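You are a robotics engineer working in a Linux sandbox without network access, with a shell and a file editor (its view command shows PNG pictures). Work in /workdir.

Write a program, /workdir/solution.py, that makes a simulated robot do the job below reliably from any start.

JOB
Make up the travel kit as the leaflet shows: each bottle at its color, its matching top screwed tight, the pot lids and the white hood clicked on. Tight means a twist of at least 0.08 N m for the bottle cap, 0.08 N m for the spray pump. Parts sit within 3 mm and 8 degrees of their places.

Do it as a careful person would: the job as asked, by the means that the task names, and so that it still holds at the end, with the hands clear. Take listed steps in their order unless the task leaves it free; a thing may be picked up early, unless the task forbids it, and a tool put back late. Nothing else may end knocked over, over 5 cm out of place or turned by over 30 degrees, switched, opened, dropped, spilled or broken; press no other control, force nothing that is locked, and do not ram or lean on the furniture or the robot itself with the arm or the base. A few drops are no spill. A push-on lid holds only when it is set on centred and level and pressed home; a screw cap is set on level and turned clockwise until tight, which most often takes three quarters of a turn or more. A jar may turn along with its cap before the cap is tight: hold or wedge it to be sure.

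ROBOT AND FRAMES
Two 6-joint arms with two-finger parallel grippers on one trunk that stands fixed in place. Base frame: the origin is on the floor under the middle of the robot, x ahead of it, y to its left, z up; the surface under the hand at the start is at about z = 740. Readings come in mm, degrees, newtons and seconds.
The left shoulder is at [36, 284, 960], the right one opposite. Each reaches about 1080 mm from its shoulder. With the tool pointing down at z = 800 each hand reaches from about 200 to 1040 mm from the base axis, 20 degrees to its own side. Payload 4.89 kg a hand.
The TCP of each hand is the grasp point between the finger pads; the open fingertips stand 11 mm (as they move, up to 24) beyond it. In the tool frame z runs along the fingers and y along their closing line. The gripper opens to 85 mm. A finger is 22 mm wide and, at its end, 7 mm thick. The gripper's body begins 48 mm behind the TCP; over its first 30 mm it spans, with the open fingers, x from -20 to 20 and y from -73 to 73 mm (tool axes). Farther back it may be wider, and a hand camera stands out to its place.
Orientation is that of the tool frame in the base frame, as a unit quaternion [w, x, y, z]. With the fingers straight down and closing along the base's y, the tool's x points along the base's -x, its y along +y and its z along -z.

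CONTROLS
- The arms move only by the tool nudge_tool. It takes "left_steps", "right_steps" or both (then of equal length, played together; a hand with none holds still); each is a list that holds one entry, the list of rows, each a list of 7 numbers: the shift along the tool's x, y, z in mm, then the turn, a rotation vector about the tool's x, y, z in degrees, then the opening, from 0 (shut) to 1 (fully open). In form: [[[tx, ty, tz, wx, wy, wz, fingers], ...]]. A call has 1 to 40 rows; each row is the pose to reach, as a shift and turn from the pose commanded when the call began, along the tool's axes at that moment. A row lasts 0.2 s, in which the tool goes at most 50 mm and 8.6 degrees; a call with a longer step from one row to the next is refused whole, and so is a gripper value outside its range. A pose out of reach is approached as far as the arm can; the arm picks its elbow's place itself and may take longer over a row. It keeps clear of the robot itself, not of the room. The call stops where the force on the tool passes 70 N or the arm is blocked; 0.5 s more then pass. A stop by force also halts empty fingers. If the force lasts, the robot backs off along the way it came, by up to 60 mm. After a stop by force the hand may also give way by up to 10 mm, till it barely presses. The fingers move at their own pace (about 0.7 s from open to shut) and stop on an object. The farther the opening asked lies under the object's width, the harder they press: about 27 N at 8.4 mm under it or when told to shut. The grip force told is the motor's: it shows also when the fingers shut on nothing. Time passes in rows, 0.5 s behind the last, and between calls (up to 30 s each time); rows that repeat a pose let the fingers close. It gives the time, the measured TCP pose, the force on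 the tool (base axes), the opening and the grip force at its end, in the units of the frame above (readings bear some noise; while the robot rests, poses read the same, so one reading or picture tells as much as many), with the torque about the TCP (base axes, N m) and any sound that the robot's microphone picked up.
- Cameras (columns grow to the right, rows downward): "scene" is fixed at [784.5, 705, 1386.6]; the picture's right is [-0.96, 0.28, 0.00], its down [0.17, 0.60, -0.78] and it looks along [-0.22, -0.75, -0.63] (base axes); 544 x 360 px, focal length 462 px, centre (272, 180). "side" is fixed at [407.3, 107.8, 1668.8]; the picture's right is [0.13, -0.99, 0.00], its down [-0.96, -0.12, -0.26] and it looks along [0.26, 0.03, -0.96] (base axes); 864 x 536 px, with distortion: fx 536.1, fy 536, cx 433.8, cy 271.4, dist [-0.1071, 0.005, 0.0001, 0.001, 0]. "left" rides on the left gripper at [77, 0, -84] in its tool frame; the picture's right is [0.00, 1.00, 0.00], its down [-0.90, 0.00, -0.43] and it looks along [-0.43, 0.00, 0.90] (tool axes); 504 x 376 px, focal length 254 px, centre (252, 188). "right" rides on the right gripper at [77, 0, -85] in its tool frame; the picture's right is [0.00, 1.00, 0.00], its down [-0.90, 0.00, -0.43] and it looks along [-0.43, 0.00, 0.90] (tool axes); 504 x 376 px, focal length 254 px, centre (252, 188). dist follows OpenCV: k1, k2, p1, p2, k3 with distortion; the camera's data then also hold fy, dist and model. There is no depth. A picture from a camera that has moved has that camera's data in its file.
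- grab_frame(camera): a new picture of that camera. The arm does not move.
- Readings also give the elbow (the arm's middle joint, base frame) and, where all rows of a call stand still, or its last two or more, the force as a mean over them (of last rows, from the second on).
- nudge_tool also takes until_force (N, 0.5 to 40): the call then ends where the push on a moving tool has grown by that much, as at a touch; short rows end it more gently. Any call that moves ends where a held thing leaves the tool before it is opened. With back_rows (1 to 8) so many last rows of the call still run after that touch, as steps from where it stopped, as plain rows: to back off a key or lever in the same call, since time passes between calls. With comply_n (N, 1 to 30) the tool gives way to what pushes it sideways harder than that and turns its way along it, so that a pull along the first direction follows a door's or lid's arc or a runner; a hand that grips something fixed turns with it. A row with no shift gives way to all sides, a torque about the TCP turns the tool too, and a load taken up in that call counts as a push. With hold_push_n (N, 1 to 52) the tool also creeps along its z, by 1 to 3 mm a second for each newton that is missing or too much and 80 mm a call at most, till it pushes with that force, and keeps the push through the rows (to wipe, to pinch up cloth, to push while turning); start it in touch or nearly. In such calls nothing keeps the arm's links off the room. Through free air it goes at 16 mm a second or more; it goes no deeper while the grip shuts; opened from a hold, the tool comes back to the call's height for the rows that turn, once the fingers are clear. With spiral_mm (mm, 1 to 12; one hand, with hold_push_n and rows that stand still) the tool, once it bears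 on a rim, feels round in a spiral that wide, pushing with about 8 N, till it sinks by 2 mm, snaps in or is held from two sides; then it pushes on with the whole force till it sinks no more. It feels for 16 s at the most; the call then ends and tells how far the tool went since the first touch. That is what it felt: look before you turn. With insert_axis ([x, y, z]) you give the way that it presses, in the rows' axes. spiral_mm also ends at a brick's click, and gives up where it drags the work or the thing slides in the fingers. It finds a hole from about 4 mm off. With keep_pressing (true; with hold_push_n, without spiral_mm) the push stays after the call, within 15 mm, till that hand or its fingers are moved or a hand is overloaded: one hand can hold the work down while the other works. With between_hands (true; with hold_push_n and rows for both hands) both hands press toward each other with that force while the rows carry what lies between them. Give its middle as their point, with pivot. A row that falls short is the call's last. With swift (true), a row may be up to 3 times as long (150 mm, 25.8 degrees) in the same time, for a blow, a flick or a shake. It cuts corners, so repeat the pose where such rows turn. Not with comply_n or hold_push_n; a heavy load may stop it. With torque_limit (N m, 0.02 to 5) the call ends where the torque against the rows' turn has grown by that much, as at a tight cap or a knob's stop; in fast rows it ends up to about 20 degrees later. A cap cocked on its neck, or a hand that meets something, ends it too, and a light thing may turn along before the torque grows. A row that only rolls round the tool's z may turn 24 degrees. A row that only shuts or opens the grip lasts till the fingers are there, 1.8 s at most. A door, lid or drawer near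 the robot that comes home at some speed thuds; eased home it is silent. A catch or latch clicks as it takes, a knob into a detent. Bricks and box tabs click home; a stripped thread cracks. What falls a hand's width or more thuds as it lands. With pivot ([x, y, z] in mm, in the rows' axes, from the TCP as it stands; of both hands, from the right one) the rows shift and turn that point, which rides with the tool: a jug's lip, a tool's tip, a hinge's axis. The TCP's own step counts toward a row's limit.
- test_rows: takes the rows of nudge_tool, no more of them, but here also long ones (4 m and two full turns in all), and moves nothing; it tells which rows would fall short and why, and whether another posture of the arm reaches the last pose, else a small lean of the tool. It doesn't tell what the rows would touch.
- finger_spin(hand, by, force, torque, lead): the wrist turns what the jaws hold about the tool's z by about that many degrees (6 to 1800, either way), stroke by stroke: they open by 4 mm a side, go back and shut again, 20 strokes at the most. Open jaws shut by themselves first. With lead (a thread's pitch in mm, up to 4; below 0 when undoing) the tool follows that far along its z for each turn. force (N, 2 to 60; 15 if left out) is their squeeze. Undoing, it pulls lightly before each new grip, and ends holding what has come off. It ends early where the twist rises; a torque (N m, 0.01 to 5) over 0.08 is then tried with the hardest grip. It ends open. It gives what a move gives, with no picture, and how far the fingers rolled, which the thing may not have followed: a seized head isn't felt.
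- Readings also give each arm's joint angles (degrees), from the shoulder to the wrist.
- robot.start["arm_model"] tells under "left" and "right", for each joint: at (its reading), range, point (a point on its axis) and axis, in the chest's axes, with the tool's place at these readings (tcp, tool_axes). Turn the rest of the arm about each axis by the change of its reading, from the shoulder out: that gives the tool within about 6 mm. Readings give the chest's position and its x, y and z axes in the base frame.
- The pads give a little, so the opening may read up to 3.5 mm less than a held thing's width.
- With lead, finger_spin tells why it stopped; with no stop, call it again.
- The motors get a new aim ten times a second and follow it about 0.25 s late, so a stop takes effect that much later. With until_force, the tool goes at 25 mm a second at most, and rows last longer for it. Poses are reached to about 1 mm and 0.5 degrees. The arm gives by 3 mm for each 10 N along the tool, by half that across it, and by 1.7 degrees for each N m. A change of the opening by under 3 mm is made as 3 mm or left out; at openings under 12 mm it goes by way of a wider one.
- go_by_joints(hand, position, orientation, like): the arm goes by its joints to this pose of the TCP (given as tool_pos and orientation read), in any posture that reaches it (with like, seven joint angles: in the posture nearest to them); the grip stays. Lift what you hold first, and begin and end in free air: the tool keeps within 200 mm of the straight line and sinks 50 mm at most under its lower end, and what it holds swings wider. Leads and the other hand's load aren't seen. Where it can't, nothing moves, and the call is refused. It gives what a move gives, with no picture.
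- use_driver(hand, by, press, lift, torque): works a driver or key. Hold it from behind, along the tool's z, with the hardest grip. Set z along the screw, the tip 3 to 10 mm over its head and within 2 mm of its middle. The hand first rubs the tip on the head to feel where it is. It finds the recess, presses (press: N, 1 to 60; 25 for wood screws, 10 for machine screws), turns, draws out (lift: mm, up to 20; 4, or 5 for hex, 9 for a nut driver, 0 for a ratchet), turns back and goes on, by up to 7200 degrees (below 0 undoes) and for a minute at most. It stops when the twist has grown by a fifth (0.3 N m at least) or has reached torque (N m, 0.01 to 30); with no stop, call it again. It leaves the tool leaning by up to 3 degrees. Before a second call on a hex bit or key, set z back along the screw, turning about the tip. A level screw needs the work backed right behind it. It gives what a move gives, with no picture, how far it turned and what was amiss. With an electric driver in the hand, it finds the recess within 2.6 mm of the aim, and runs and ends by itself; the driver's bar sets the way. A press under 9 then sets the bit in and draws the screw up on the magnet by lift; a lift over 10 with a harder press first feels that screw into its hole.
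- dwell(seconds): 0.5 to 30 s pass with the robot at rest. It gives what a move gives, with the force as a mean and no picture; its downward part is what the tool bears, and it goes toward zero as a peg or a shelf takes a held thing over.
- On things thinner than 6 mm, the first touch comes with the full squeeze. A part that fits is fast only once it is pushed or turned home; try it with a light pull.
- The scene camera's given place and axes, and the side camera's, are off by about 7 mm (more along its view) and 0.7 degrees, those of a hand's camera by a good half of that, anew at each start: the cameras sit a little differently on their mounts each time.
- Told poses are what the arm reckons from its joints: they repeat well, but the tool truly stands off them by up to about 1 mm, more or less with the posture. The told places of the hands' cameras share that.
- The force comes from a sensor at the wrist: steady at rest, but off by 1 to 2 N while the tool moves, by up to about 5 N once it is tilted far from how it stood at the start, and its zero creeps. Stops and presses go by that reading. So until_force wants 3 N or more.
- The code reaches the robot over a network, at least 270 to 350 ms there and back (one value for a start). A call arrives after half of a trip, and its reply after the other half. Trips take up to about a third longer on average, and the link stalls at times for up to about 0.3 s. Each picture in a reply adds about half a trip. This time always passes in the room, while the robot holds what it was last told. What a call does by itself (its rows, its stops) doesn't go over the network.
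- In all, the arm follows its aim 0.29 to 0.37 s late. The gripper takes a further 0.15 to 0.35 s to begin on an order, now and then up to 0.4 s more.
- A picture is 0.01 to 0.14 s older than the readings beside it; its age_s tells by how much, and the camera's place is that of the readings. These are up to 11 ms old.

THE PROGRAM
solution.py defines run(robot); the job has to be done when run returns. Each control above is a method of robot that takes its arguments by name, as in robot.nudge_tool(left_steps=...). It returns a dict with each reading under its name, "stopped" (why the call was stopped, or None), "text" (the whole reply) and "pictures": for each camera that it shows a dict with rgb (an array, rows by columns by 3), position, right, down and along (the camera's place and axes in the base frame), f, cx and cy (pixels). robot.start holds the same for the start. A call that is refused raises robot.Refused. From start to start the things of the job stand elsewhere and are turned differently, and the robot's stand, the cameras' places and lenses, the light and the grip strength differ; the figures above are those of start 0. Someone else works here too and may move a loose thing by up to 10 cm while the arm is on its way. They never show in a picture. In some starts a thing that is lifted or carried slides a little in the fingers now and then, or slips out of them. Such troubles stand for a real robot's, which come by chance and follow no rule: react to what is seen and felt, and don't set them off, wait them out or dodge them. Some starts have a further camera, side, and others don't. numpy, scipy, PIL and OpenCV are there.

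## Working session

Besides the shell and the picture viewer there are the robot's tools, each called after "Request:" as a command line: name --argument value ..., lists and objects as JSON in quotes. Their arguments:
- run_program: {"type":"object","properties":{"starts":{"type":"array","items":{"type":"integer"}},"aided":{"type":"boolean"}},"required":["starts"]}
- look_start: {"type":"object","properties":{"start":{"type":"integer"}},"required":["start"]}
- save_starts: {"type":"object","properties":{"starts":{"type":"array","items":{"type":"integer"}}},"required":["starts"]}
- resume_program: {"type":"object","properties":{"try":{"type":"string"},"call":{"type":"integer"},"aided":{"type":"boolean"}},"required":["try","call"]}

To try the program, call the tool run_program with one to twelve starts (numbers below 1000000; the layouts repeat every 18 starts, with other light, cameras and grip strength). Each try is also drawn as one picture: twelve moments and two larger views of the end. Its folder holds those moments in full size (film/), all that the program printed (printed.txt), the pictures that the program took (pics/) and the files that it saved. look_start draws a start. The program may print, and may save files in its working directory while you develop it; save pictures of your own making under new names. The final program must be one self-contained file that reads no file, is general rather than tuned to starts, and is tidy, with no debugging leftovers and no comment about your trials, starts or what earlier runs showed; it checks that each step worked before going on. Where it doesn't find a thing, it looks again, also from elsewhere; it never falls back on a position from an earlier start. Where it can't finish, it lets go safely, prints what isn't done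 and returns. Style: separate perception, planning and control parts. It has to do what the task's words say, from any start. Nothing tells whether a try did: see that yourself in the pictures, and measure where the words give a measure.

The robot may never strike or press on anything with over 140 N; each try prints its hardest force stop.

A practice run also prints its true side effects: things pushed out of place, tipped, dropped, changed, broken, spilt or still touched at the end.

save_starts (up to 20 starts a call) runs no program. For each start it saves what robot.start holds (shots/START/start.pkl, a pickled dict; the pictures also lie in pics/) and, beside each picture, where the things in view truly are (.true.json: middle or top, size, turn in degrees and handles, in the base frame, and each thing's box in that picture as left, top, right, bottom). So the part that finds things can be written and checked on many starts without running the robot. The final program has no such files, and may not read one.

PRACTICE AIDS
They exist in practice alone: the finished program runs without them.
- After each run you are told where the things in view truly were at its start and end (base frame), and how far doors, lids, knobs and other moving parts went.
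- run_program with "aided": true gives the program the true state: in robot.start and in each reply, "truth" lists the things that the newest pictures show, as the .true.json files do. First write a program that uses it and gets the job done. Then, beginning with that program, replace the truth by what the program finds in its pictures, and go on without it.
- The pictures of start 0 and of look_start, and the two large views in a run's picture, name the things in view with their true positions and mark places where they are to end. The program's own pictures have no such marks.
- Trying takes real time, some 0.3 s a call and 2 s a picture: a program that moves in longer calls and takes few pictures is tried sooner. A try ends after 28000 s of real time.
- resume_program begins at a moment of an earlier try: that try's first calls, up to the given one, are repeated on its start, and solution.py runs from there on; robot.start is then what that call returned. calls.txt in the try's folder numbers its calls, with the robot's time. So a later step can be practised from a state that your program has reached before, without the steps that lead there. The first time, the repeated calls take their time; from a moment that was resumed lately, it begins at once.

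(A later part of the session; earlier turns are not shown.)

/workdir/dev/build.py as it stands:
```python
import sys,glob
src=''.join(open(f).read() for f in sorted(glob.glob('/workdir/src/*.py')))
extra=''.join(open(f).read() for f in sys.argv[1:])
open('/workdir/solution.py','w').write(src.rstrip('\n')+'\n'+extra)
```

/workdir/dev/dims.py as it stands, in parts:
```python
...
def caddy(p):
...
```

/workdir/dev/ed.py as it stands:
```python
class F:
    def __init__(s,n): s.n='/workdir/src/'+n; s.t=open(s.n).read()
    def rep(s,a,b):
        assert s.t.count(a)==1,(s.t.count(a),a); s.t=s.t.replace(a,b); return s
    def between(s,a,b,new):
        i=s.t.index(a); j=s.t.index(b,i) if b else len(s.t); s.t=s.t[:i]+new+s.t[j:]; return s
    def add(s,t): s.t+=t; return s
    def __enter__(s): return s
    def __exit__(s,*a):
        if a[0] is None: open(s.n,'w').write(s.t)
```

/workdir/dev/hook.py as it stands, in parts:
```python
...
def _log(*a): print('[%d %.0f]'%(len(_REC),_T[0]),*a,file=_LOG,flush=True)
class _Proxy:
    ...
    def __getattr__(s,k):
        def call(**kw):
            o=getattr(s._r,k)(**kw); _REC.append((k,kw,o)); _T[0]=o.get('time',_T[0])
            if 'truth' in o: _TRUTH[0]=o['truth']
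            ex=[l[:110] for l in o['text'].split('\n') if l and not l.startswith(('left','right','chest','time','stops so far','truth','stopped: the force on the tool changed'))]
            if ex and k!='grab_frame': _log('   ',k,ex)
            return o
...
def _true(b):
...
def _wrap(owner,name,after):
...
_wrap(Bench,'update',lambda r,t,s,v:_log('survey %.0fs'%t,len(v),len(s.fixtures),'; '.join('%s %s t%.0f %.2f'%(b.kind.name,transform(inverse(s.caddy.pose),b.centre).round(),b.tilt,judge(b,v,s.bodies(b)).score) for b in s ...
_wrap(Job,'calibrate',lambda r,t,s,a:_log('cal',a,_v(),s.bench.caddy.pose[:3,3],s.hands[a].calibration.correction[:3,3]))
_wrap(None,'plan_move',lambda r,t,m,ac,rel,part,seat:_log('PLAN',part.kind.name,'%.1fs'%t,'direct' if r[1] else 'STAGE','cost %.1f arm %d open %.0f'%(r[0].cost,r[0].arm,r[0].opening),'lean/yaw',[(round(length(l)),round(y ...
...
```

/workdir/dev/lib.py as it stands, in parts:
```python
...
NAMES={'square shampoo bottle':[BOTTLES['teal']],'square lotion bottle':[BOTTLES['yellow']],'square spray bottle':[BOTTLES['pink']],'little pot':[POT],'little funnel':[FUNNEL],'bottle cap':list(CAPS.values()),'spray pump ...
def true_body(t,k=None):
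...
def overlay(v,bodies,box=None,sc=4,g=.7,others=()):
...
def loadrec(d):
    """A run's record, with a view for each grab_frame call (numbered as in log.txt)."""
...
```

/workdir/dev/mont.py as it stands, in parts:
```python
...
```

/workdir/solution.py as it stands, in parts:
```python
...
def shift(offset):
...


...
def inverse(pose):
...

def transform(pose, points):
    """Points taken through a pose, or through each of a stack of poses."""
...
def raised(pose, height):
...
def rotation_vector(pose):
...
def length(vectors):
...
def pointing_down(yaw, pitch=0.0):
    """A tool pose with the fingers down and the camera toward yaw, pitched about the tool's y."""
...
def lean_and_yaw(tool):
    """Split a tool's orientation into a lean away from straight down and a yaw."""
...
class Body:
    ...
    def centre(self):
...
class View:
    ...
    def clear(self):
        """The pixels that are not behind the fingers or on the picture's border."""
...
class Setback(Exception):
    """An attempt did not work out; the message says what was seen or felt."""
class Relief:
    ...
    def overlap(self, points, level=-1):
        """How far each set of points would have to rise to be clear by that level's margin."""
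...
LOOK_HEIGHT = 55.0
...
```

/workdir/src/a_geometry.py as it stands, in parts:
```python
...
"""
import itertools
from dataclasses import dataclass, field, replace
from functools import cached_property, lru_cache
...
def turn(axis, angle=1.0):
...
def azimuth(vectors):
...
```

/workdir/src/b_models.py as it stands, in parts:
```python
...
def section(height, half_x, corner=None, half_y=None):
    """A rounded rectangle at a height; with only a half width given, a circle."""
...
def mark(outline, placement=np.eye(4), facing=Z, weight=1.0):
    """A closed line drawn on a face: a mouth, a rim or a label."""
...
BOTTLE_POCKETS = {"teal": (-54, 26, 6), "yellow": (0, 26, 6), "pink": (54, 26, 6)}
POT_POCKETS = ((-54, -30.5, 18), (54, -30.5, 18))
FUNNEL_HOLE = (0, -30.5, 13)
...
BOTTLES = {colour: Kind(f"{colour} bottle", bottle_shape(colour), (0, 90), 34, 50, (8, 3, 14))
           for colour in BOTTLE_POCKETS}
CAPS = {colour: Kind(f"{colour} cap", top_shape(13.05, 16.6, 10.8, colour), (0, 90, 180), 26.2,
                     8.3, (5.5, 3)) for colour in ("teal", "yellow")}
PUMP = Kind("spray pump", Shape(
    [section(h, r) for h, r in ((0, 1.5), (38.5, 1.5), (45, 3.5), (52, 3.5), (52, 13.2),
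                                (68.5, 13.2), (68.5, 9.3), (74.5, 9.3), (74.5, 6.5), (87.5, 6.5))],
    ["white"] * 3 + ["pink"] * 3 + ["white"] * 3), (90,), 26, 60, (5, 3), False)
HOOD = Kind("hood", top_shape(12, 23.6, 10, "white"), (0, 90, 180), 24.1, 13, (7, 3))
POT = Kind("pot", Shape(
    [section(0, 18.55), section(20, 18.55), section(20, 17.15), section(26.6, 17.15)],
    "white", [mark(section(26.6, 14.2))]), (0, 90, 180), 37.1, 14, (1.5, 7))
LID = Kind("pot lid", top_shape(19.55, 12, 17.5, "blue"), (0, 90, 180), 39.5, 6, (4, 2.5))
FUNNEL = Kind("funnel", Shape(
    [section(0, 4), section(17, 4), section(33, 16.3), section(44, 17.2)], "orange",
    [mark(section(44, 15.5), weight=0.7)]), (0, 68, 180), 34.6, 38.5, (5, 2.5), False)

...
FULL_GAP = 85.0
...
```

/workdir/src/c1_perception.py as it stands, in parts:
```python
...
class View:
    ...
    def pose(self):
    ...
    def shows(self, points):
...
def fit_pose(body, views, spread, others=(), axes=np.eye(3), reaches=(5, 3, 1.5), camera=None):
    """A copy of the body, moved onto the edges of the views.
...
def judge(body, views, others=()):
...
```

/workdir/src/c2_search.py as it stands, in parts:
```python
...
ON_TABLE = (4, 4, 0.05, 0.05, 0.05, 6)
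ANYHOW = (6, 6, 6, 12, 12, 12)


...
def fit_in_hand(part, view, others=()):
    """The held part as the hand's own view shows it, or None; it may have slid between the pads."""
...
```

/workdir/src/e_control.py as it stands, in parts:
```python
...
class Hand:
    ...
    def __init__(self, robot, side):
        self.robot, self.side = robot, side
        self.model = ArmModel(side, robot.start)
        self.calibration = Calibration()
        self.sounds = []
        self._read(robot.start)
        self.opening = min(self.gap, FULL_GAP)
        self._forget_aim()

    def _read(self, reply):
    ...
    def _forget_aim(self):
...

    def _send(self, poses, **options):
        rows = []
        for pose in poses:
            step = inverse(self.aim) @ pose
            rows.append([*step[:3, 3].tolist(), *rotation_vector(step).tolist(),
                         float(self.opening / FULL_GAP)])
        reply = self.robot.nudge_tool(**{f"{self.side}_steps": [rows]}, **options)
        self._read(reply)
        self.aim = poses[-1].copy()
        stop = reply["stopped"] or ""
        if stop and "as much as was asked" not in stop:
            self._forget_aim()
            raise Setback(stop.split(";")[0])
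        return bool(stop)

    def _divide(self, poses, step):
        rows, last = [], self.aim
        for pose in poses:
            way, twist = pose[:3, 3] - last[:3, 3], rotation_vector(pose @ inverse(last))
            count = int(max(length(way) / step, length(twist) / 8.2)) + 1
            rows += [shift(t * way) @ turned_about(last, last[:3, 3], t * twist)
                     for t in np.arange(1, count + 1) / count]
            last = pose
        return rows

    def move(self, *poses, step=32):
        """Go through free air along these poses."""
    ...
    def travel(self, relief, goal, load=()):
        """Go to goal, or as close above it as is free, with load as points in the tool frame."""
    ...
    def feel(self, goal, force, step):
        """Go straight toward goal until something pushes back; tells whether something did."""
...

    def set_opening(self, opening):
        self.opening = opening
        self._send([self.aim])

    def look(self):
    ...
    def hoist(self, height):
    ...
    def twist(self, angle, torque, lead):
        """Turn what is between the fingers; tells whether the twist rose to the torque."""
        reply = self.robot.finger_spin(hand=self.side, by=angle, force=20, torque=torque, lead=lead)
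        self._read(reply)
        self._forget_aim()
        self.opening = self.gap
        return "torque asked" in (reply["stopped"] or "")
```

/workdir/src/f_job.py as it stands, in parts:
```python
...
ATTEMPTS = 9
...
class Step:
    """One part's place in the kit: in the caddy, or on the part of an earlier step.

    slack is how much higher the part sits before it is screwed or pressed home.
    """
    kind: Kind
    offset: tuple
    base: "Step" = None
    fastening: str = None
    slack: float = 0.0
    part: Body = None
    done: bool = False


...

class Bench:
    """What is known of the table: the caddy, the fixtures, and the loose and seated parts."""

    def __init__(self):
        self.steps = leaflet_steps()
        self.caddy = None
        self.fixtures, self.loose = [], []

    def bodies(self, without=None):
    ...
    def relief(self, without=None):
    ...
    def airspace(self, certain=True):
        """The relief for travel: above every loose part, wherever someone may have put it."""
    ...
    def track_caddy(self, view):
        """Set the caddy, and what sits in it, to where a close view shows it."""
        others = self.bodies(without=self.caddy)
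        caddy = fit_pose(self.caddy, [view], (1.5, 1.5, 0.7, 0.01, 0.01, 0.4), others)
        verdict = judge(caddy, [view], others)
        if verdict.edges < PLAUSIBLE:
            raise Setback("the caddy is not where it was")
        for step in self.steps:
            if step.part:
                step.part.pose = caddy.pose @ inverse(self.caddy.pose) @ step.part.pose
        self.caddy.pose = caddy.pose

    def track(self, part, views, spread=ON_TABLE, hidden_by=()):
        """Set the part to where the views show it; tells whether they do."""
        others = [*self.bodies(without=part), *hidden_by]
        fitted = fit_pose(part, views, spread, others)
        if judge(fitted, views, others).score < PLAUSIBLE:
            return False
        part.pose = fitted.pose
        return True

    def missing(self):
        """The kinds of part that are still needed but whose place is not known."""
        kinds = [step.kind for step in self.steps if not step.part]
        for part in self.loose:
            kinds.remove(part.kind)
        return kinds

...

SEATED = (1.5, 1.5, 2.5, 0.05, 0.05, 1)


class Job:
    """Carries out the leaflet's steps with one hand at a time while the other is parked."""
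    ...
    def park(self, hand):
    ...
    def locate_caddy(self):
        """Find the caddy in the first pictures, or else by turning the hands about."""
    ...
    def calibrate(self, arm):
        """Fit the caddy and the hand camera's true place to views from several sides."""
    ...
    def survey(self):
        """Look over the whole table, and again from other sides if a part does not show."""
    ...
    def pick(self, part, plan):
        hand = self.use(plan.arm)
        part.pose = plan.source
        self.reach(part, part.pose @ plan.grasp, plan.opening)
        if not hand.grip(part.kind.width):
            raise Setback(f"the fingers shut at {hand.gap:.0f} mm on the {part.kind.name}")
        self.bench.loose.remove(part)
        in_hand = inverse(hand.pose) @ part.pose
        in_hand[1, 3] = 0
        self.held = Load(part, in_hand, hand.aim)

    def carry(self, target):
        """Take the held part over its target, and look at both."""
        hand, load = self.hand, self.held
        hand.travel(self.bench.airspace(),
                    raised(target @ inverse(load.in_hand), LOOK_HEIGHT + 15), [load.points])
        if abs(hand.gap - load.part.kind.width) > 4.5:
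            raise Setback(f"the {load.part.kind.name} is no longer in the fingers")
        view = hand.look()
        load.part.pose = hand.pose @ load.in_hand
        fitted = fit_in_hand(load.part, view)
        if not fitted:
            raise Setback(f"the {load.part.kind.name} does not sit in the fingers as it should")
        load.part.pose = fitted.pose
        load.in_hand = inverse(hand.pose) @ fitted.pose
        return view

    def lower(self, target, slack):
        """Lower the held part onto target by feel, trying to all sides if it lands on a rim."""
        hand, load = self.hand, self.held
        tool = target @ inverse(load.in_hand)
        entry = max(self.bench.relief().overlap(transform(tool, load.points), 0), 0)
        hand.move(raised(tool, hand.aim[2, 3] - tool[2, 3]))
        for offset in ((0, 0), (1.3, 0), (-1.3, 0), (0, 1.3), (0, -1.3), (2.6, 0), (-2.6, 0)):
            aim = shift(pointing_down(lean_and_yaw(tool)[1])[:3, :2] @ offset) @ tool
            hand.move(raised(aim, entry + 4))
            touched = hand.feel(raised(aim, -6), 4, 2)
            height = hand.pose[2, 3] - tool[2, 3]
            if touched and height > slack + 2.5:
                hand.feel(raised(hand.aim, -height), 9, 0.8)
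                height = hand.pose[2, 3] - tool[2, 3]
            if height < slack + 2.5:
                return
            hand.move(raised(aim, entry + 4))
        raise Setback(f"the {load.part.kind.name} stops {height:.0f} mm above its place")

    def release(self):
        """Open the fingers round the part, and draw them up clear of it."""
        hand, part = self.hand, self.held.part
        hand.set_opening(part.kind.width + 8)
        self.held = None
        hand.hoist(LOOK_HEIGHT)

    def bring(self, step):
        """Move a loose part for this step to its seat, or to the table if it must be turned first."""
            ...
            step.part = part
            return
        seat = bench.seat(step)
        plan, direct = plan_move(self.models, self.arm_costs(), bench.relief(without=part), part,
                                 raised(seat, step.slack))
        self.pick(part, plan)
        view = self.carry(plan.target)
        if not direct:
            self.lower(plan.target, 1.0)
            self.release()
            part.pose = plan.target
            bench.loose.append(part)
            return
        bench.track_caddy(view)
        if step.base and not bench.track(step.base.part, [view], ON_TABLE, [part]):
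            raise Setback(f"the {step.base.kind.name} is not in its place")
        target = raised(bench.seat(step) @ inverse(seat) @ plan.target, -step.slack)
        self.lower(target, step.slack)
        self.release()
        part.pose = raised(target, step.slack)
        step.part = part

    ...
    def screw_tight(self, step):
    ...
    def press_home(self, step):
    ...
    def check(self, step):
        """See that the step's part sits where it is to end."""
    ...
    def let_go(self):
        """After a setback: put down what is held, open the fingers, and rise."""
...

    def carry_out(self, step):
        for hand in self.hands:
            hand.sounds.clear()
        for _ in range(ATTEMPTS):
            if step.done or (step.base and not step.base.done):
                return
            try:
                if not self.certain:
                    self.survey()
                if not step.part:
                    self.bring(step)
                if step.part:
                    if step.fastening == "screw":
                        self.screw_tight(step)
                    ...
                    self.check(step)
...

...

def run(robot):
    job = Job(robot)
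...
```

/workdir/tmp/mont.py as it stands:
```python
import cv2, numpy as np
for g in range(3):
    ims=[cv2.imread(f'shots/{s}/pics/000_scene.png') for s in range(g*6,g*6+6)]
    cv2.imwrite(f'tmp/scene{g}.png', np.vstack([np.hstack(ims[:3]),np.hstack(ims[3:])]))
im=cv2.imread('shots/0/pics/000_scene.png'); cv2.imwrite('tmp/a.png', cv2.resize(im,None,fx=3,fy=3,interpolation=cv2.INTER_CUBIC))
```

View /workdir/tmp/o.png

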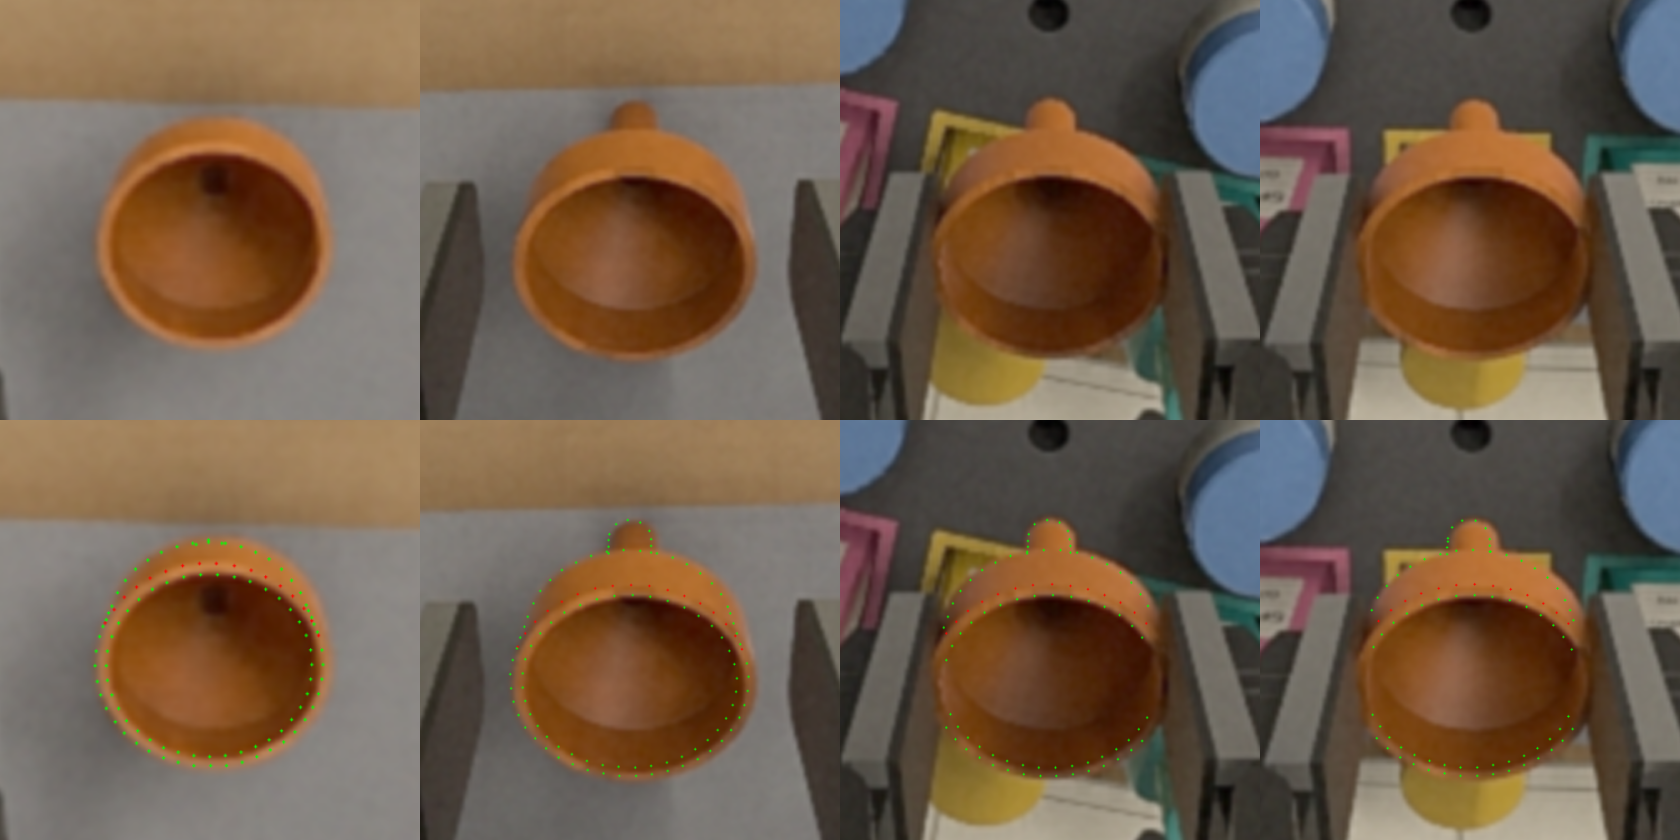

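```bash
cd /workdir; cat > /tmp/a.py <<'EOF'
exec(open('/workdir/dev/lib.py').read())
st,rec,V,C=loadrec('012_start18')
last={}
for n,v in V.items():
    for t in v.truth:
        if n>280 and n<330: last[(t['name'],tuple(np.round(np.array(t['centre'])/15)))]=t
for t in last.values(): print(t['name'],t['centre'],t['size'],t['yaw'],t['tilt'])
# caddy with z fixed in the carry views
for n in (48,76,98,113,139,163,188,209,223,237,258,279):
    v=V[n]; O=[true_body(t) for t in v.truth if t['name'] in NAMES]
    f=fit_pose(C,[v],(1.5,1.5,.02,.01,.01,.4),O); print(n,(f.pose-C.pose)[:3,3],azimuth(f.pose[:3,0])-azimuth(C.pose[:3,0]),'%.2f'%judge(f,[v],O).edges)
ims=[]
for n in list(V)[:18]:
    v=V[n]
    for t in v.truth:
        if 'spray bottle' in t['name'] and v.shows(np.array(t['centre'])): ims.append(overlay(v,[],(np.array(t['centre']),55,200),sc=2))
print(len(ims)); ims=ims[:12]+[ims[0]*0]*(12-len(ims))
cv2.imwrite('/workdir/tmp/o.png',np.vstack([np.hstack(ims[:6]),np.hstack(ims[6:])]))
EOF
python3 /tmp/a.py
```

```text
square shampoo bottle [740.0, 14.0, 785.0] [34.0, 34.0, 78.0] -135.0 0
square lotion bottle [702.0, -25.0, 785.0] [34.0, 34.0, 78.0] 135.0 0
square spray bottle [664.0, -63.0, 785.0] [34.0, 34.0, 78.0] -46.0 0
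little pot [625.0, -23.0, 771.0] [38.0, 38.0, 27.0] 48.0 0
little pot [701.0, 53.0, 771.0] [38.0, 38.0, 27.0] 14.0 0
little funnel [543.0, 122.0, 762.0] [35.0, 35.0, 44.0] -130.0 0
bottle cap [740.0, 14.0, 821.0] [27.0, 27.0, 17.0] -1.0 0
bottle cap [702.0, -25.0, 821.0] [27.0, 27.0, 17.0] 50.0 0
spray pump [664.0, -63.0, 804.0] [27.0, 27.0, 88.0] -167.0 0
pump hood [664.0, -63.0, 842.0] [24.0, 24.0, 24.0] -121.0 0
pot lid [701.0, 53.0, 784.0] [40.0, 40.0, 12.0] -170.0 0
pot lid [625.0, -23.0, 784.0] [40.0, 40.0, 12.0] -8.0 0
kit caddy [684.0, -7.0, 754.0] [170.0, 116.0, 28.0] -135.0 0
travel kit leaflet [823.0, -145.0, 873.0] [420.0, 193.0, 265.0] -135.0 0
scrap tray [912.0, 194.0, 753.0] [100.0, 100.0, 26.0] -135.0 0
filter cap [983.0, 307.0, 884.0] [59.0, 59.0, 52.0] -70.0 0
lint basket [983.0, 307.0, 883.0] [46.0, 46.0, 38.0] -135.0 0
blow-dryer body [1031.0, 324.0, 813.0] [68.0, 170.0, 146.0] -70.0 0
48 [ 0.18 -0.11 -0.  ] -0.06872246730310394 0.81
76 [-0.2  -0.47 -0.  ] -0.26143214229219325 0.77
98 [ 0.19 -0.66 -0.  ] -0.4195213926371082 0.79
113 [-0.92 -0.02  0.01] 0.08301286671965613 0.80
139 [-0.25  0.62  0.  ] -0.3461899895489182 0.83
163 [-0.36  0.71  0.  ] -0.4396143726517039 0.75
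188 [-0.28  1.1   0.  ] -0.179016986914462 0.81
209 [ 0.72 -0.21 -0.  ] -0.5554974776919153 0.69
223 [ 1.14 -0.44 -0.  ] 0.31619490722002297 0.65
237 [ 0.81 -0.56 -0.  ] -0.23782272305169272 0.76
258 [ 1.68 -0.56  0.  ] 0.13841207227304153 0.76
279 [ 1.11 -0.37 -0.  ] -0.06160826038777145 0.80
13
```

View /workdir/tmp/o.png

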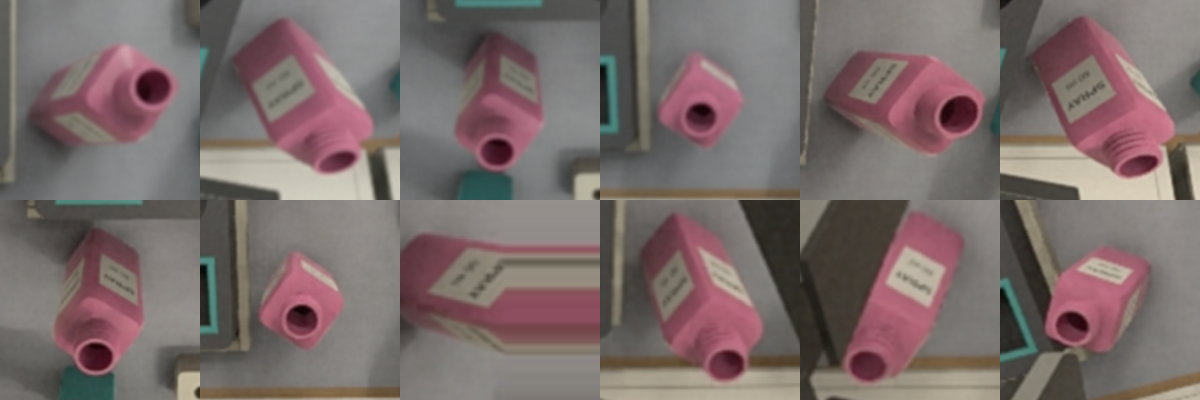

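```bash
cd /workdir; cat > /tmp/e.py <<'EOF'
import sys; sys.path.insert(0,'/workdir/dev')
from ed import F
with F('b_models.py') as f:
    f.rep('''section(33, 16.3), section(44, 17.2)], "orange",
    [mark(section(44, 15.5), weight=0.7)])''','''section(33, 16.7), section(44, 17.5)], "orange",
    [mark(section(44, 16), weight=0.7)])''')
with F('c2_search.py') as f:
    f.rep('''ANYHOW = (6, 6, 6, 12, 12, 12)
''','''SEATED = (1.5, 1.5, 2.5, 0.05, 0.05, 1)
ANYHOW = (6, 6, 6, 12, 12, 12)
''')
with F('e_control.py') as f:
    f.between('    def _send(','    def _divide(','''    def _call(self, control, **arguments):
        """Use one of the robot's controls; gives why it stopped, if it did."""
        try:
            reply = control(**arguments)
        except self.robot.Refused as refusal:
            raise Setback(f"the robot refused: {refusal}") from refusal
        self._read(reply)
        return reply["stopped"] or ""

    def _nudge(self, poses, **options):
        rows = []
        for pose in poses:
            step = inverse(self.aim) @ pose
            rows.append([*step[:3, 3].tolist(), *rotation_vector(step).tolist(),
                         float(self.opening / FULL_GAP)])
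        return self._call(self.robot.nudge_tool, **{f"{self.side}_steps": [rows]}, **options)

    def _send(self, poses, **options):
        stop = self._nudge(poses, **options)
        self.aim = poses[-1].copy()
        if stop and "as much as was asked" not in stop:
            self._forget_aim()
            raise Setback(stop.split(";")[0])
        return bool(stop)

''')
    f.rep('''    def set_opening(self''','''    def seek(self, force, radius):
        """Bear down on a rim and feel round in a spiral until the held part sinks in."""
        self._nudge([self.aim] * 3, hold_push_n=force, spiral_mm=radius,
                    insert_axis=(-self.aim[2, :3]).tolist())
        self._forget_aim()

    def set_opening(self''')
    f.between('''        reply = self.robot.finger_spin(''','''        self._forget_aim()
        self.opening = self.gap''','''        stop = self._call(self.robot.finger_spin, hand=self.side, by=angle, force=20, torque=torque,
                          lead=lead)
''')
    f.rep('''return "torque asked" in (reply["stopped"] or "")''','''return "torque asked" in stop''')
with F('f_job.py') as f:
    f.between('''    slack is how much higher''','''class Bench:''','''    On a rim the part would stand higher by rim; slack is how much higher it sits before it is
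    screwed or pressed home.
    """
    kind: Kind
    offset: tuple
    rim: float
    base: "Step" = None
    fastening: str = None
    slack: float = 0.0
    part: Body = None
    done: bool = False
    attempts: int = 0


def leaflet_steps():
    bottles = {colour: Step(BOTTLES[colour], pocket, 18)
               for colour, pocket in BOTTLE_POCKETS.items()}
    caps = [Step(kind, (0, 0, 66.5), 11.5, bottles[colour], "screw", 4.7)
            for colour, kind in CAPS.items()]
    pump = Step(PUMP, (0, 0, 14.3), 11.5, bottles["pink"], "screw", 4.7)
    hood = Step(HOOD, (0, 0, 70), 17.5, pump, "press", 3.0)
    pots = [Step(POT, pocket, 8) for pocket in POT_POCKETS]
    lids = [Step(LID, (0, 0, 20), 6.6, pot, "press", 1.0) for pot in pots]
    return [*bottles.values(), *caps, pump, hood, *pots, *lids, Step(FUNNEL, FUNNEL_HOLE, 15)]


@dataclass
class Load:
    """A part in the fingers.

    in_hand is its pose in the tool frame and appearance that pose as the hand's camera alone
    tells it; taken_from is the tool pose that took it.
    """
    part: Body
    in_hand: np.ndarray
    appearance: np.ndarray
    taken_from: np.ndarray

    @property
    def points(self):
        return transform(self.in_hand, self.part.shape.coarse_skin)


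''')
    f.rep('''(1.5, 1.5, 0.7, 0.01, 0.01, 0.4), others)''','''(1.5, 1.5, 0.01, 0.01, 0.01, 0.3), others)''')
    f.rep('''SEATED = (1.5, 1.5, 2.5, 0.05, 0.05, 1)


''','')
    f.between('''        self.bench.loose.remove(part)
        in_hand''','''    def release(self):''','''        self.bench.loose.remove(part)
        self.held = load = Load(part, inverse(hand.pose) @ part.pose, None, hand.aim)
        view = hand.look()
        part.pose = hand.pose @ inverse(plan.grasp)
        part.pose = shift((hand.pose @ load.in_hand - part.pose)[:3, 3] * Z) @ part.pose
        self.bench.track(part, [view], GRIPPED, axes=pointing_down(lean_and_yaw(hand.pose)[1])[:3, :3])
        load.in_hand = inverse(hand.pose) @ part.pose
        seen = fit_in_hand(part, view) or part
        load.appearance = inverse(hand.pose) @ seen.pose

    def carry(self, target):
        """Take the held part over its target, and see whether it has slid on the way."""
        hand, load = self.hand, self.held
        hand.travel(self.bench.airspace(),
                    raised(target @ inverse(load.in_hand), LOOK_HEIGHT + 15), [load.points])
        if abs(hand.gap - load.part.kind.width) > 4.5:
            raise Setback(f"the {load.part.kind.name} is no longer in the fingers")
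        view = hand.look()
        load.part.pose = hand.pose @ load.appearance
        seen = fit_in_hand(load.part, view)
        if not seen:
            raise Setback(f"the {load.part.kind.name} does not sit in the fingers as it should")
        slide = inverse(hand.pose) @ seen.pose @ inverse(load.appearance)
        if length(seen.centre - load.part.centre) > 1.2 or length(rotation_vector(slide)) > 3:
            load.in_hand, load.appearance = slide @ load.in_hand, slide @ load.appearance
        load.part.pose = hand.pose @ load.in_hand
        return view

    def lower(self, target, slack, rim):
        """Lower the held part onto target by feel, and feel round for the way in if it lands high."""
        hand, load = self.hand, self.held
        tool = target @ inverse(load.in_hand)
        entry = max(self.bench.relief().overlap(transform(tool, load.points), 0), 0)
        hand.move(raised(tool, hand.aim[2, 3] - tool[2, 3]))
        for radius in (3.5, 6):
            hand.move(raised(tool, entry + 6))
            hand.feel(raised(tool, -6), 4, 2)
            if hand.pose[2, 3] > tool[2, 3] + slack + 2.5:
                hand.seek(8, radius)
            height = hand.pose[2, 3] - tool[2, 3]
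            if height < (slack + rim) / 2:
                return
            hand.hoist(entry + 6 - height)
        raise Setback(f"the {load.part.kind.name} stops {height:.0f} mm above its place")

''')
    f.rep('''    def track(self, part, views, spread=ON_TABLE, hidden_by=()):''','''    def track(self, part, views, spread=ON_TABLE, hidden_by=(), axes=np.eye(3)):''')
    f.rep('''fitted = fit_pose(part, views, spread, others)''','''fitted = fit_pose(part, views, spread, others, axes)''')
    f.rep('''            self.lower(plan.target, 1.0)
''','''            self.hand.feel(raised(plan.target @ inverse(self.held.in_hand), -6), 4, 2)
''')
    f.rep('''self.lower(target, step.slack)''','''self.lower(target, step.slack, step.rim)''')
    f.between('''    def carry_out(self, step):''','''def run(robot):''','''    def attempt(self, step):
        if not self.certain:
            self.survey()
            return
        step.attempts += 1
        if not step.part:
            for hand in self.hands:
                hand.sounds.clear()
            self.bring(step)
        if step.part:
            if step.fastening == "screw":
                self.screw_tight(step)
            elif step.fastening == "press":
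                self.press_home(step)
            self.check(step)
            step.done = True

    def run(self):
        self.locate_caddy()
        for arm in (1, 0):
            self.calibrate(arm)
        while step := self.bench.next_step():
            try:
                self.attempt(step)
            except Setback as setback:
                print(f"{step.kind.name}: {setback}; looking again")
                self.certain = False
                self.let_go()
        self.park(self.hand)


''')
    f.rep('''    def missing(self):''','''    def next_step(self):
        """The first step of the leaflet that is open and can be tried, or None."""
        return next((step for step in self.steps if not step.done and step.attempts < ATTEMPTS
                     and (not step.base or step.base.done)), None)

    def missing(self):''')
with F('c2_search.py') as f:
    f.rep('''ANYHOW = (6''','''GRIPPED = (3, 0.1, 0.05, 0.05, 0.05, 0.05)
ANYHOW = (6''')
s=open('/workdir/dev/hook.py').read()
s=s.replace("_wrap(Job,'calibrate',lambda r,t,s,a:","""_wrap(Job,'calibrate',lambda r,t,s,a:pickle.dump({**{h.side:(h.calibration.correction,h.calibration.grey) for h in s.hands},'caddy':s.bench.caddy.pose},open('cal.pkl','wb')))
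_wrap(Hand,'seek',lambda r,t,s,f,rad:_log('  seek',rad,'z %.1f'%s.pose[2,3]))
_wrap(Job,'carry',lambda r,t,s,tg:_log('  carried',_true(s.held.part)))
_wrap(Job,'calibrate',lambda r,t,s,a:""")
s=s.replace("'stopped: the force on the tool changed'))]","'stopped: the force on the tool changed')) and 'as much as was asked' not in l]").replace("if l and not l.startswith","if l and not l.startswith")
open('/workdir/dev/hook.py','w').write(s)
EOF
python3 /tmp/e.py; grep -n "ex=" dev/hook.py; python3 dev/build.py dev/hook.py; python3 -c "import ast;ast.parse(open('/workdir/solution.py').read())"; python3 --version
```

```text
14:            ex=[l[:110] for l in o['text'].split('\n') if l and not l.startswith(('left','right','chest','time','stops so far','truth','stopped: the force on the tool changed')) and 'as much as was asked' not in l]
Python 3.13.15
```

```bash
cd /workdir; cat > /tmp/e.py <<'EOF'
import sys; sys.path.insert(0,'/workdir/dev')
from ed import F
with F('f_job.py') as f:
    f.between('''        self.held = load = Load(part''','''    def carry(self''','''        height = part.centre[2]
        part.pose = hand.pose @ inverse(plan.grasp)
        part.pose = raised(part.pose, height - part.centre[2])
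        view = hand.look()
        self.bench.track(part, [view], GRIPPED, axes=turn(Z, azimuth(hand.pose[:3, 1]))[:3, :3])
        seen = fit_in_hand(part, view) or part
        self.held = Load(part, *(inverse(hand.pose) @ body.pose for body in (part, seen)), hand.aim)

''')
    f.rep('''        if not self.certain:
            self.survey()
            return
        step.attempts += 1
''','')
    f.rep('''                self.attempt(step)
''','''                if not self.certain:
                    self.survey()
                if step is self.bench.next_step():
                    self.attempt(step)
''')
    f.rep('''                self.let_go()
        self.park''','''                with contextlib.suppress(Setback):
                    self.let_go()
            step.attempts += 1
        self.park''')
with F('a_geometry.py') as f:
    f.rep('import itertools\n','import contextlib\nimport itertools\n')
with F('c2_search.py') as f:
    f.rep('GRIPPED = (3, 0.1,','GRIPPED = (0.1, 3,')
EOF
python3 /tmp/e.py; python3 dev/build.py dev/hook.py; python3 -c "import ast;ast.parse(open('/workdir/solution.py').read())"
```

```text
(no output)
```

Request:
run_program --starts '[1,3,4,5]' --aided true

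```text
start 1: the program ran to its end; ended at 1216 s after 446 calls; force stops 0; side effects: none; picture: runs/014_start1/film.png
truly, at the start (base frame, mm): square shampoo bottle middle [918.0, 63.0, 779.0], turned -129.0 degrees; square lotion bottle middle [757.0, 114.0, 779.0], turned 53.0 degrees; square spray bottle middle [819.0, 42.0, 779.0], turned 82.0 degrees; little pot middle [709.0, 213.0, 753.0], turned -104.0 degrees; little pot middle [647.0, 133.0, 753.0], turned -57.0 degrees; little funnel middle [793.0, 168.0, 762.0], turned 160.0 degrees; bottle cap middle [534.0, -126.0, 748.0], turned -167.0 degrees; bottle cap middle [698.0, 86.0, 748.0], turned 137.0 degrees; spray pump middle [512.0, -67.0, 753.0], turned -40.0 degrees; pump hood middle [582.0, -82.0, 752.0], turned 148.0 degrees; pot lid middle [602.0, 25.0, 746.0], turned -146.0 degrees; pot lid middle [508.0, 17.0, 746.0], turned 84.0 degrees; travel kit leaflet middle [858.0, -181.0, 873.0], turned -135.0 degrees; filter cap middle [1018.0, 272.0, 884.0], turned -70.0 degrees; lint basket middle [1018.0, 272.0, 883.0], turned -135.0 degrees; kit caddy middle [719.0, -42.0, 754.0], turned -135.0 degrees
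truly, at the end (base frame, mm): square shampoo bottle middle [775.0, -20.0, 785.0], turned -135.0 degrees; square lotion bottle middle [736.0, -59.0, 785.0], turned -134.0 degrees; square spray bottle middle [699.0, -97.0, 785.0], turned -135.0 degrees; little pot middle [659.0, -57.0, 771.0], turned 100.0 degrees; little pot middle [734.0, 18.0, 771.0], turned -126.0 degrees; little funnel middle [697.0, -19.0, 775.0], turned -165.0 degrees; bottle cap middle [775.0, -20.0, 821.0], turned 45.0 degrees; bottle cap middle [736.0, -59.0, 821.0], turned 158.0 degrees; spray pump middle [699.0, -97.0, 804.0], turned 130.0 degrees; pump hood middle [699.0, -97.0, 842.0], turned 68.0 degrees; pot lid middle [659.0, -57.0, 784.0], turned 96.0 degrees; pot lid middle [508.0, 17.0, 746.0], turned 84.0 degrees
pot: the pot sits 3.7 mm off its place; looking again
pot: the pot sits 4.3 mm off its place; looking again
pot: the pot sits 4.6 mm off its place; looking again
pot: the pot sits 4.1 mm off its place; looking again
pot: the pot sits 4.0 mm off its place; looking again
pot: the pot sits 4.4 mm off its place; looking again
pot: the pot sits 4.3 mm off its place; looking again
pot: the pot sits 4.2 mm off its place; looking again
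pot: the pot sits 4.2 mm off its place; looking again
Not done: pot, pot lid
cpu 45

start 3: the program ran to its end; ended at 1118 s after 458 calls; force stops 0; side effects: none; picture: runs/014_start3/film.png
truly, at the start (base frame, mm): square shampoo bottle middle [831.0, 3.0, 779.0], turned -140.0 degrees; square lotion bottle middle [670.0, 67.0, 779.0], turned -152.0 degrees; square spray bottle middle [751.0, -31.0, 779.0], turned -143.0 degrees; little pot middle [598.0, 2.0, 753.0], turned -132.0 degrees; little pot middle [565.0, 59.0, 753.0], turned 168.0 degrees; little funnel middle [786.0, 162.0, 762.0], turned 66.0 degrees; bottle cap middle [506.0, -5.0, 748.0], turned 90.0 degrees; bottle cap middle [590.0, -228.0, 748.0], turned -33.0 degrees; spray pump middle [544.0, -288.0, 788.0], turned -135.0 degrees; pump hood middle [526.0, -216.0, 752.0], turned -142.0 degrees; pot lid middle [532.0, -61.0, 746.0], turned 45.0 degrees; pot lid middle [474.0, -145.0, 746.0], turned 111.0 degrees; travel kit leaflet middle [788.0, -252.0, 873.0], turned -135.0 degrees; kit caddy middle [648.0, -112.0, 754.0], turned -135.0 degrees; filter cap middle [948.0, 201.0, 884.0], turned -70.0 degrees; lint basket middle [948.0, 201.0, 883.0], turned -135.0 degrees
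truly, at the end (base frame, mm): square shampoo bottle middle [704.0, -92.0, 785.0], turned -135.0 degrees; square lotion bottle middle [665.0, -130.0, 785.0], turned -46.0 degrees; square spray bottle middle [628.0, -168.0, 785.0], turned -135.0 degrees; little pot middle [663.0, -52.0, 771.0], turned 92.0 degrees; little pot middle [587.0, -129.0, 771.0], turned 78.0 degrees; little funnel middle [625.0, -91.0, 775.0], turned 31.0 degrees; bottle cap middle [704.0, -92.0, 821.0], turned -70.0 degrees; bottle cap middle [665.0, -130.0, 821.0], turned 49.0 degrees; spray pump middle [628.0, -168.0, 804.0], turned 145.0 degrees; pump hood middle [628.0, -168.0, 842.0], turned 140.0 degrees; pot lid middle [587.0, -129.0, 784.0], turned -80.0 degrees; pot lid middle [474.0, -145.0, 746.0], turned 111.0 degrees
hood: the hood is not where it was; looking again
pot: the pot sits 3.9 mm off its place; looking again
pot: the pot sits 3.9 mm off its place; looking again
pot: the pot sits 4.1 mm off its place; looking again
pot: the pot sits 4.0 mm off its place; looking again
pot: the pot sits 4.0 mm off its place; looking again
pot: the pot sits 4.0 mm off its place; looking again
pot: the pot sits 3.9 mm off its place; looking again
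pot: the pot sits 3.9 mm off its place; looking again
pot: the pot sits 4.1 mm off its place; looking again
pot: the pot sits 3.5 mm off its place; looking again
funnel: the funnel sits 3.0 mm off its place; looking again
Not done: pot, pot lid
cpu 52

start 4: the program ran to its end; ended at 849 s after 354 calls; force stops 0; side effects: none; picture: runs/014_start4/film.png
truly, at the start (base frame, mm): square shampoo bottle middle [745.0, 85.0, 779.0], turned -107.0 degrees; square lotion bottle middle [627.0, 91.0, 779.0], turned -110.0 degrees; square spray bottle middle [697.0, 13.0, 779.0], turned 63.0 degrees; little pot middle [628.0, 179.0, 753.0], turned -46.0 degrees; little pot middle [547.0, 138.0, 753.0], turned 178.0 degrees; little funnel middle [688.0, 243.0, 762.0], turned -145.0 degrees; bottle cap middle [426.0, -15.0, 748.0], turned -42.0 degrees; bottle cap middle [499.0, 41.0, 748.0], turned 65.0 degrees; spray pump middle [506.0, -185.0, 753.0], turned -164.0 degrees; pump hood middle [445.0, -160.0, 752.0], turned -2.0 degrees; pot lid middle [355.0, -48.0, 746.0], turned 146.0 degrees; pot lid middle [444.0, -85.0, 746.0], turned -47.0 degrees; travel kit leaflet middle [717.0, -181.0, 873.0], turned -135.0 degrees; kit caddy middle [578.0, -42.0, 754.0], turned -135.0 degrees; filter cap middle [877.0, 272.0, 884.0], turned -70.0 degrees
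truly, at the end (base frame, mm): square shampoo bottle middle [634.0, -22.0, 785.0], turned 45.0 degrees; square lotion bottle middle [595.0, -60.0, 785.0], turned 44.0 degrees; square spray bottle middle [557.0, -99.0, 785.0], turned -135.0 degrees; little pot middle [518.0, -59.0, 771.0], turned -147.0 degrees; little pot middle [593.0, 17.0, 771.0], turned 31.0 degrees; little funnel middle [555.0, -21.0, 775.0], turned -112.0 degrees; bottle cap middle [634.0, -22.0, 821.0], turned -144.0 degrees; bottle cap middle [595.0, -60.0, 821.0], turned -68.0 degrees; spray pump middle [506.0, -185.0, 753.0], turned -164.0 degrees; pump hood middle [445.0, -160.0, 752.0], turned -2.0 degrees; pot lid middle [518.0, -59.0, 784.0], turned -91.0 degrees; pot lid middle [593.0, 17.0, 784.0], turned 69.0 degrees
spray pump: the spray pump cannot be taken as it lies; looking again
spray pump: the spray pump cannot be taken as it lies; looking again
spray pump: the spray pump cannot be taken as it lies; looking again
spray pump: the spray pump cannot be taken as it lies; looking again
spray pump: the spray pump cannot be taken as it lies; looking again
spray pump: the spray pump cannot be taken as it lies; looking again
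spray pump: the spray pump cannot be taken as it lies; looking again
spray pump: the spray pump cannot be taken as it lies; looking again
spray pump: the spray pump cannot be taken as it lies; looking again
Not done: spray pump, hood
cpu 47

start 5: the program ran to its end; ended at 877 s after 378 calls; force stops 0; side effects: none; picture: runs/014_start5/film.png
truly, at the start (base frame, mm): square shampoo bottle middle [776.0, 138.0, 779.0], turned -131.0 degrees; square lotion bottle middle [641.0, 148.0, 779.0], turned 178.0 degrees; square spray bottle middle [689.0, 86.0, 779.0], turned -140.0 degrees; little pot middle [578.0, 292.0, 753.0], turned 126.0 degrees; little pot middle [587.0, 190.0, 753.0], turned 75.0 degrees; little funnel middle [715.0, 173.0, 762.0], turned -25.0 degrees; bottle cap middle [346.0, -2.0, 748.0], turned -14.0 degrees; bottle cap middle [486.0, 119.0, 748.0], turned -60.0 degrees; spray pump middle [473.0, -146.0, 788.0], turned -135.0 degrees; pump hood middle [538.0, -109.0, 752.0], turned -129.0 degrees; pot lid middle [408.0, 52.0, 746.0], turned -159.0 degrees; pot lid middle [454.0, -46.0, 746.0], turned -139.0 degrees; travel kit leaflet middle [717.0, -110.0, 873.0], turned -135.0 degrees; filter cap middle [877.0, 342.0, 884.0], turned -70.0 degrees; lint basket middle [877.0, 342.0, 883.0], turned -135.0 degrees; scrap tray middle [806.0, 229.0, 753.0], turned -135.0 degrees
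truly, at the end (base frame, mm): square shampoo bottle middle [795.0, 116.0, 778.0], turned -132.0 degrees; square lotion bottle middle [595.0, 12.0, 785.0], turned -137.0 degrees; square spray bottle middle [558.0, -26.0, 785.0], turned 45.0 degrees; little pot middle [518.0, 14.0, 771.0], turned 81.0 degrees; little pot middle [594.0, 90.0, 771.0], turned -4.0 degrees; little funnel middle [555.0, 52.0, 775.0], turned -72.0 degrees; bottle cap middle [346.0, -2.0, 748.0], turned -14.0 degrees; bottle cap middle [595.0, 12.0, 821.0], turned 52.0 degrees; spray pump middle [558.0, -26.0, 804.0], turned 148.0 degrees; pump hood middle [558.0, -26.0, 842.0], turned -123.0 degrees; pot lid middle [594.0, 90.0, 784.0], turned -35.0 degrees; pot lid middle [518.0, 14.0, 784.0], turned -54.0 degrees
teal bottle: stopped in row 8 (left hand): the held thing left the tool; looking again
teal bottle: the teal bottle cannot be taken as it lies; looking again
teal bottle: the teal bottle cannot be taken as it lies; looking again
teal bottle: the teal bottle cannot be taken as it lies; looking again
teal bottle: the teal bottle cannot be taken as it lies; looking again
teal bottle: the teal bottle cannot be taken as it lies; looking again
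teal bottle: the teal bottle cannot be taken as it lies; looking again
teal bottle: the teal bottle cannot be taken as it lies; looking again
teal bottle: the teal bottle cannot be taken as it lies; looking again
Not done: teal bottle, teal cap
cpu 52
```

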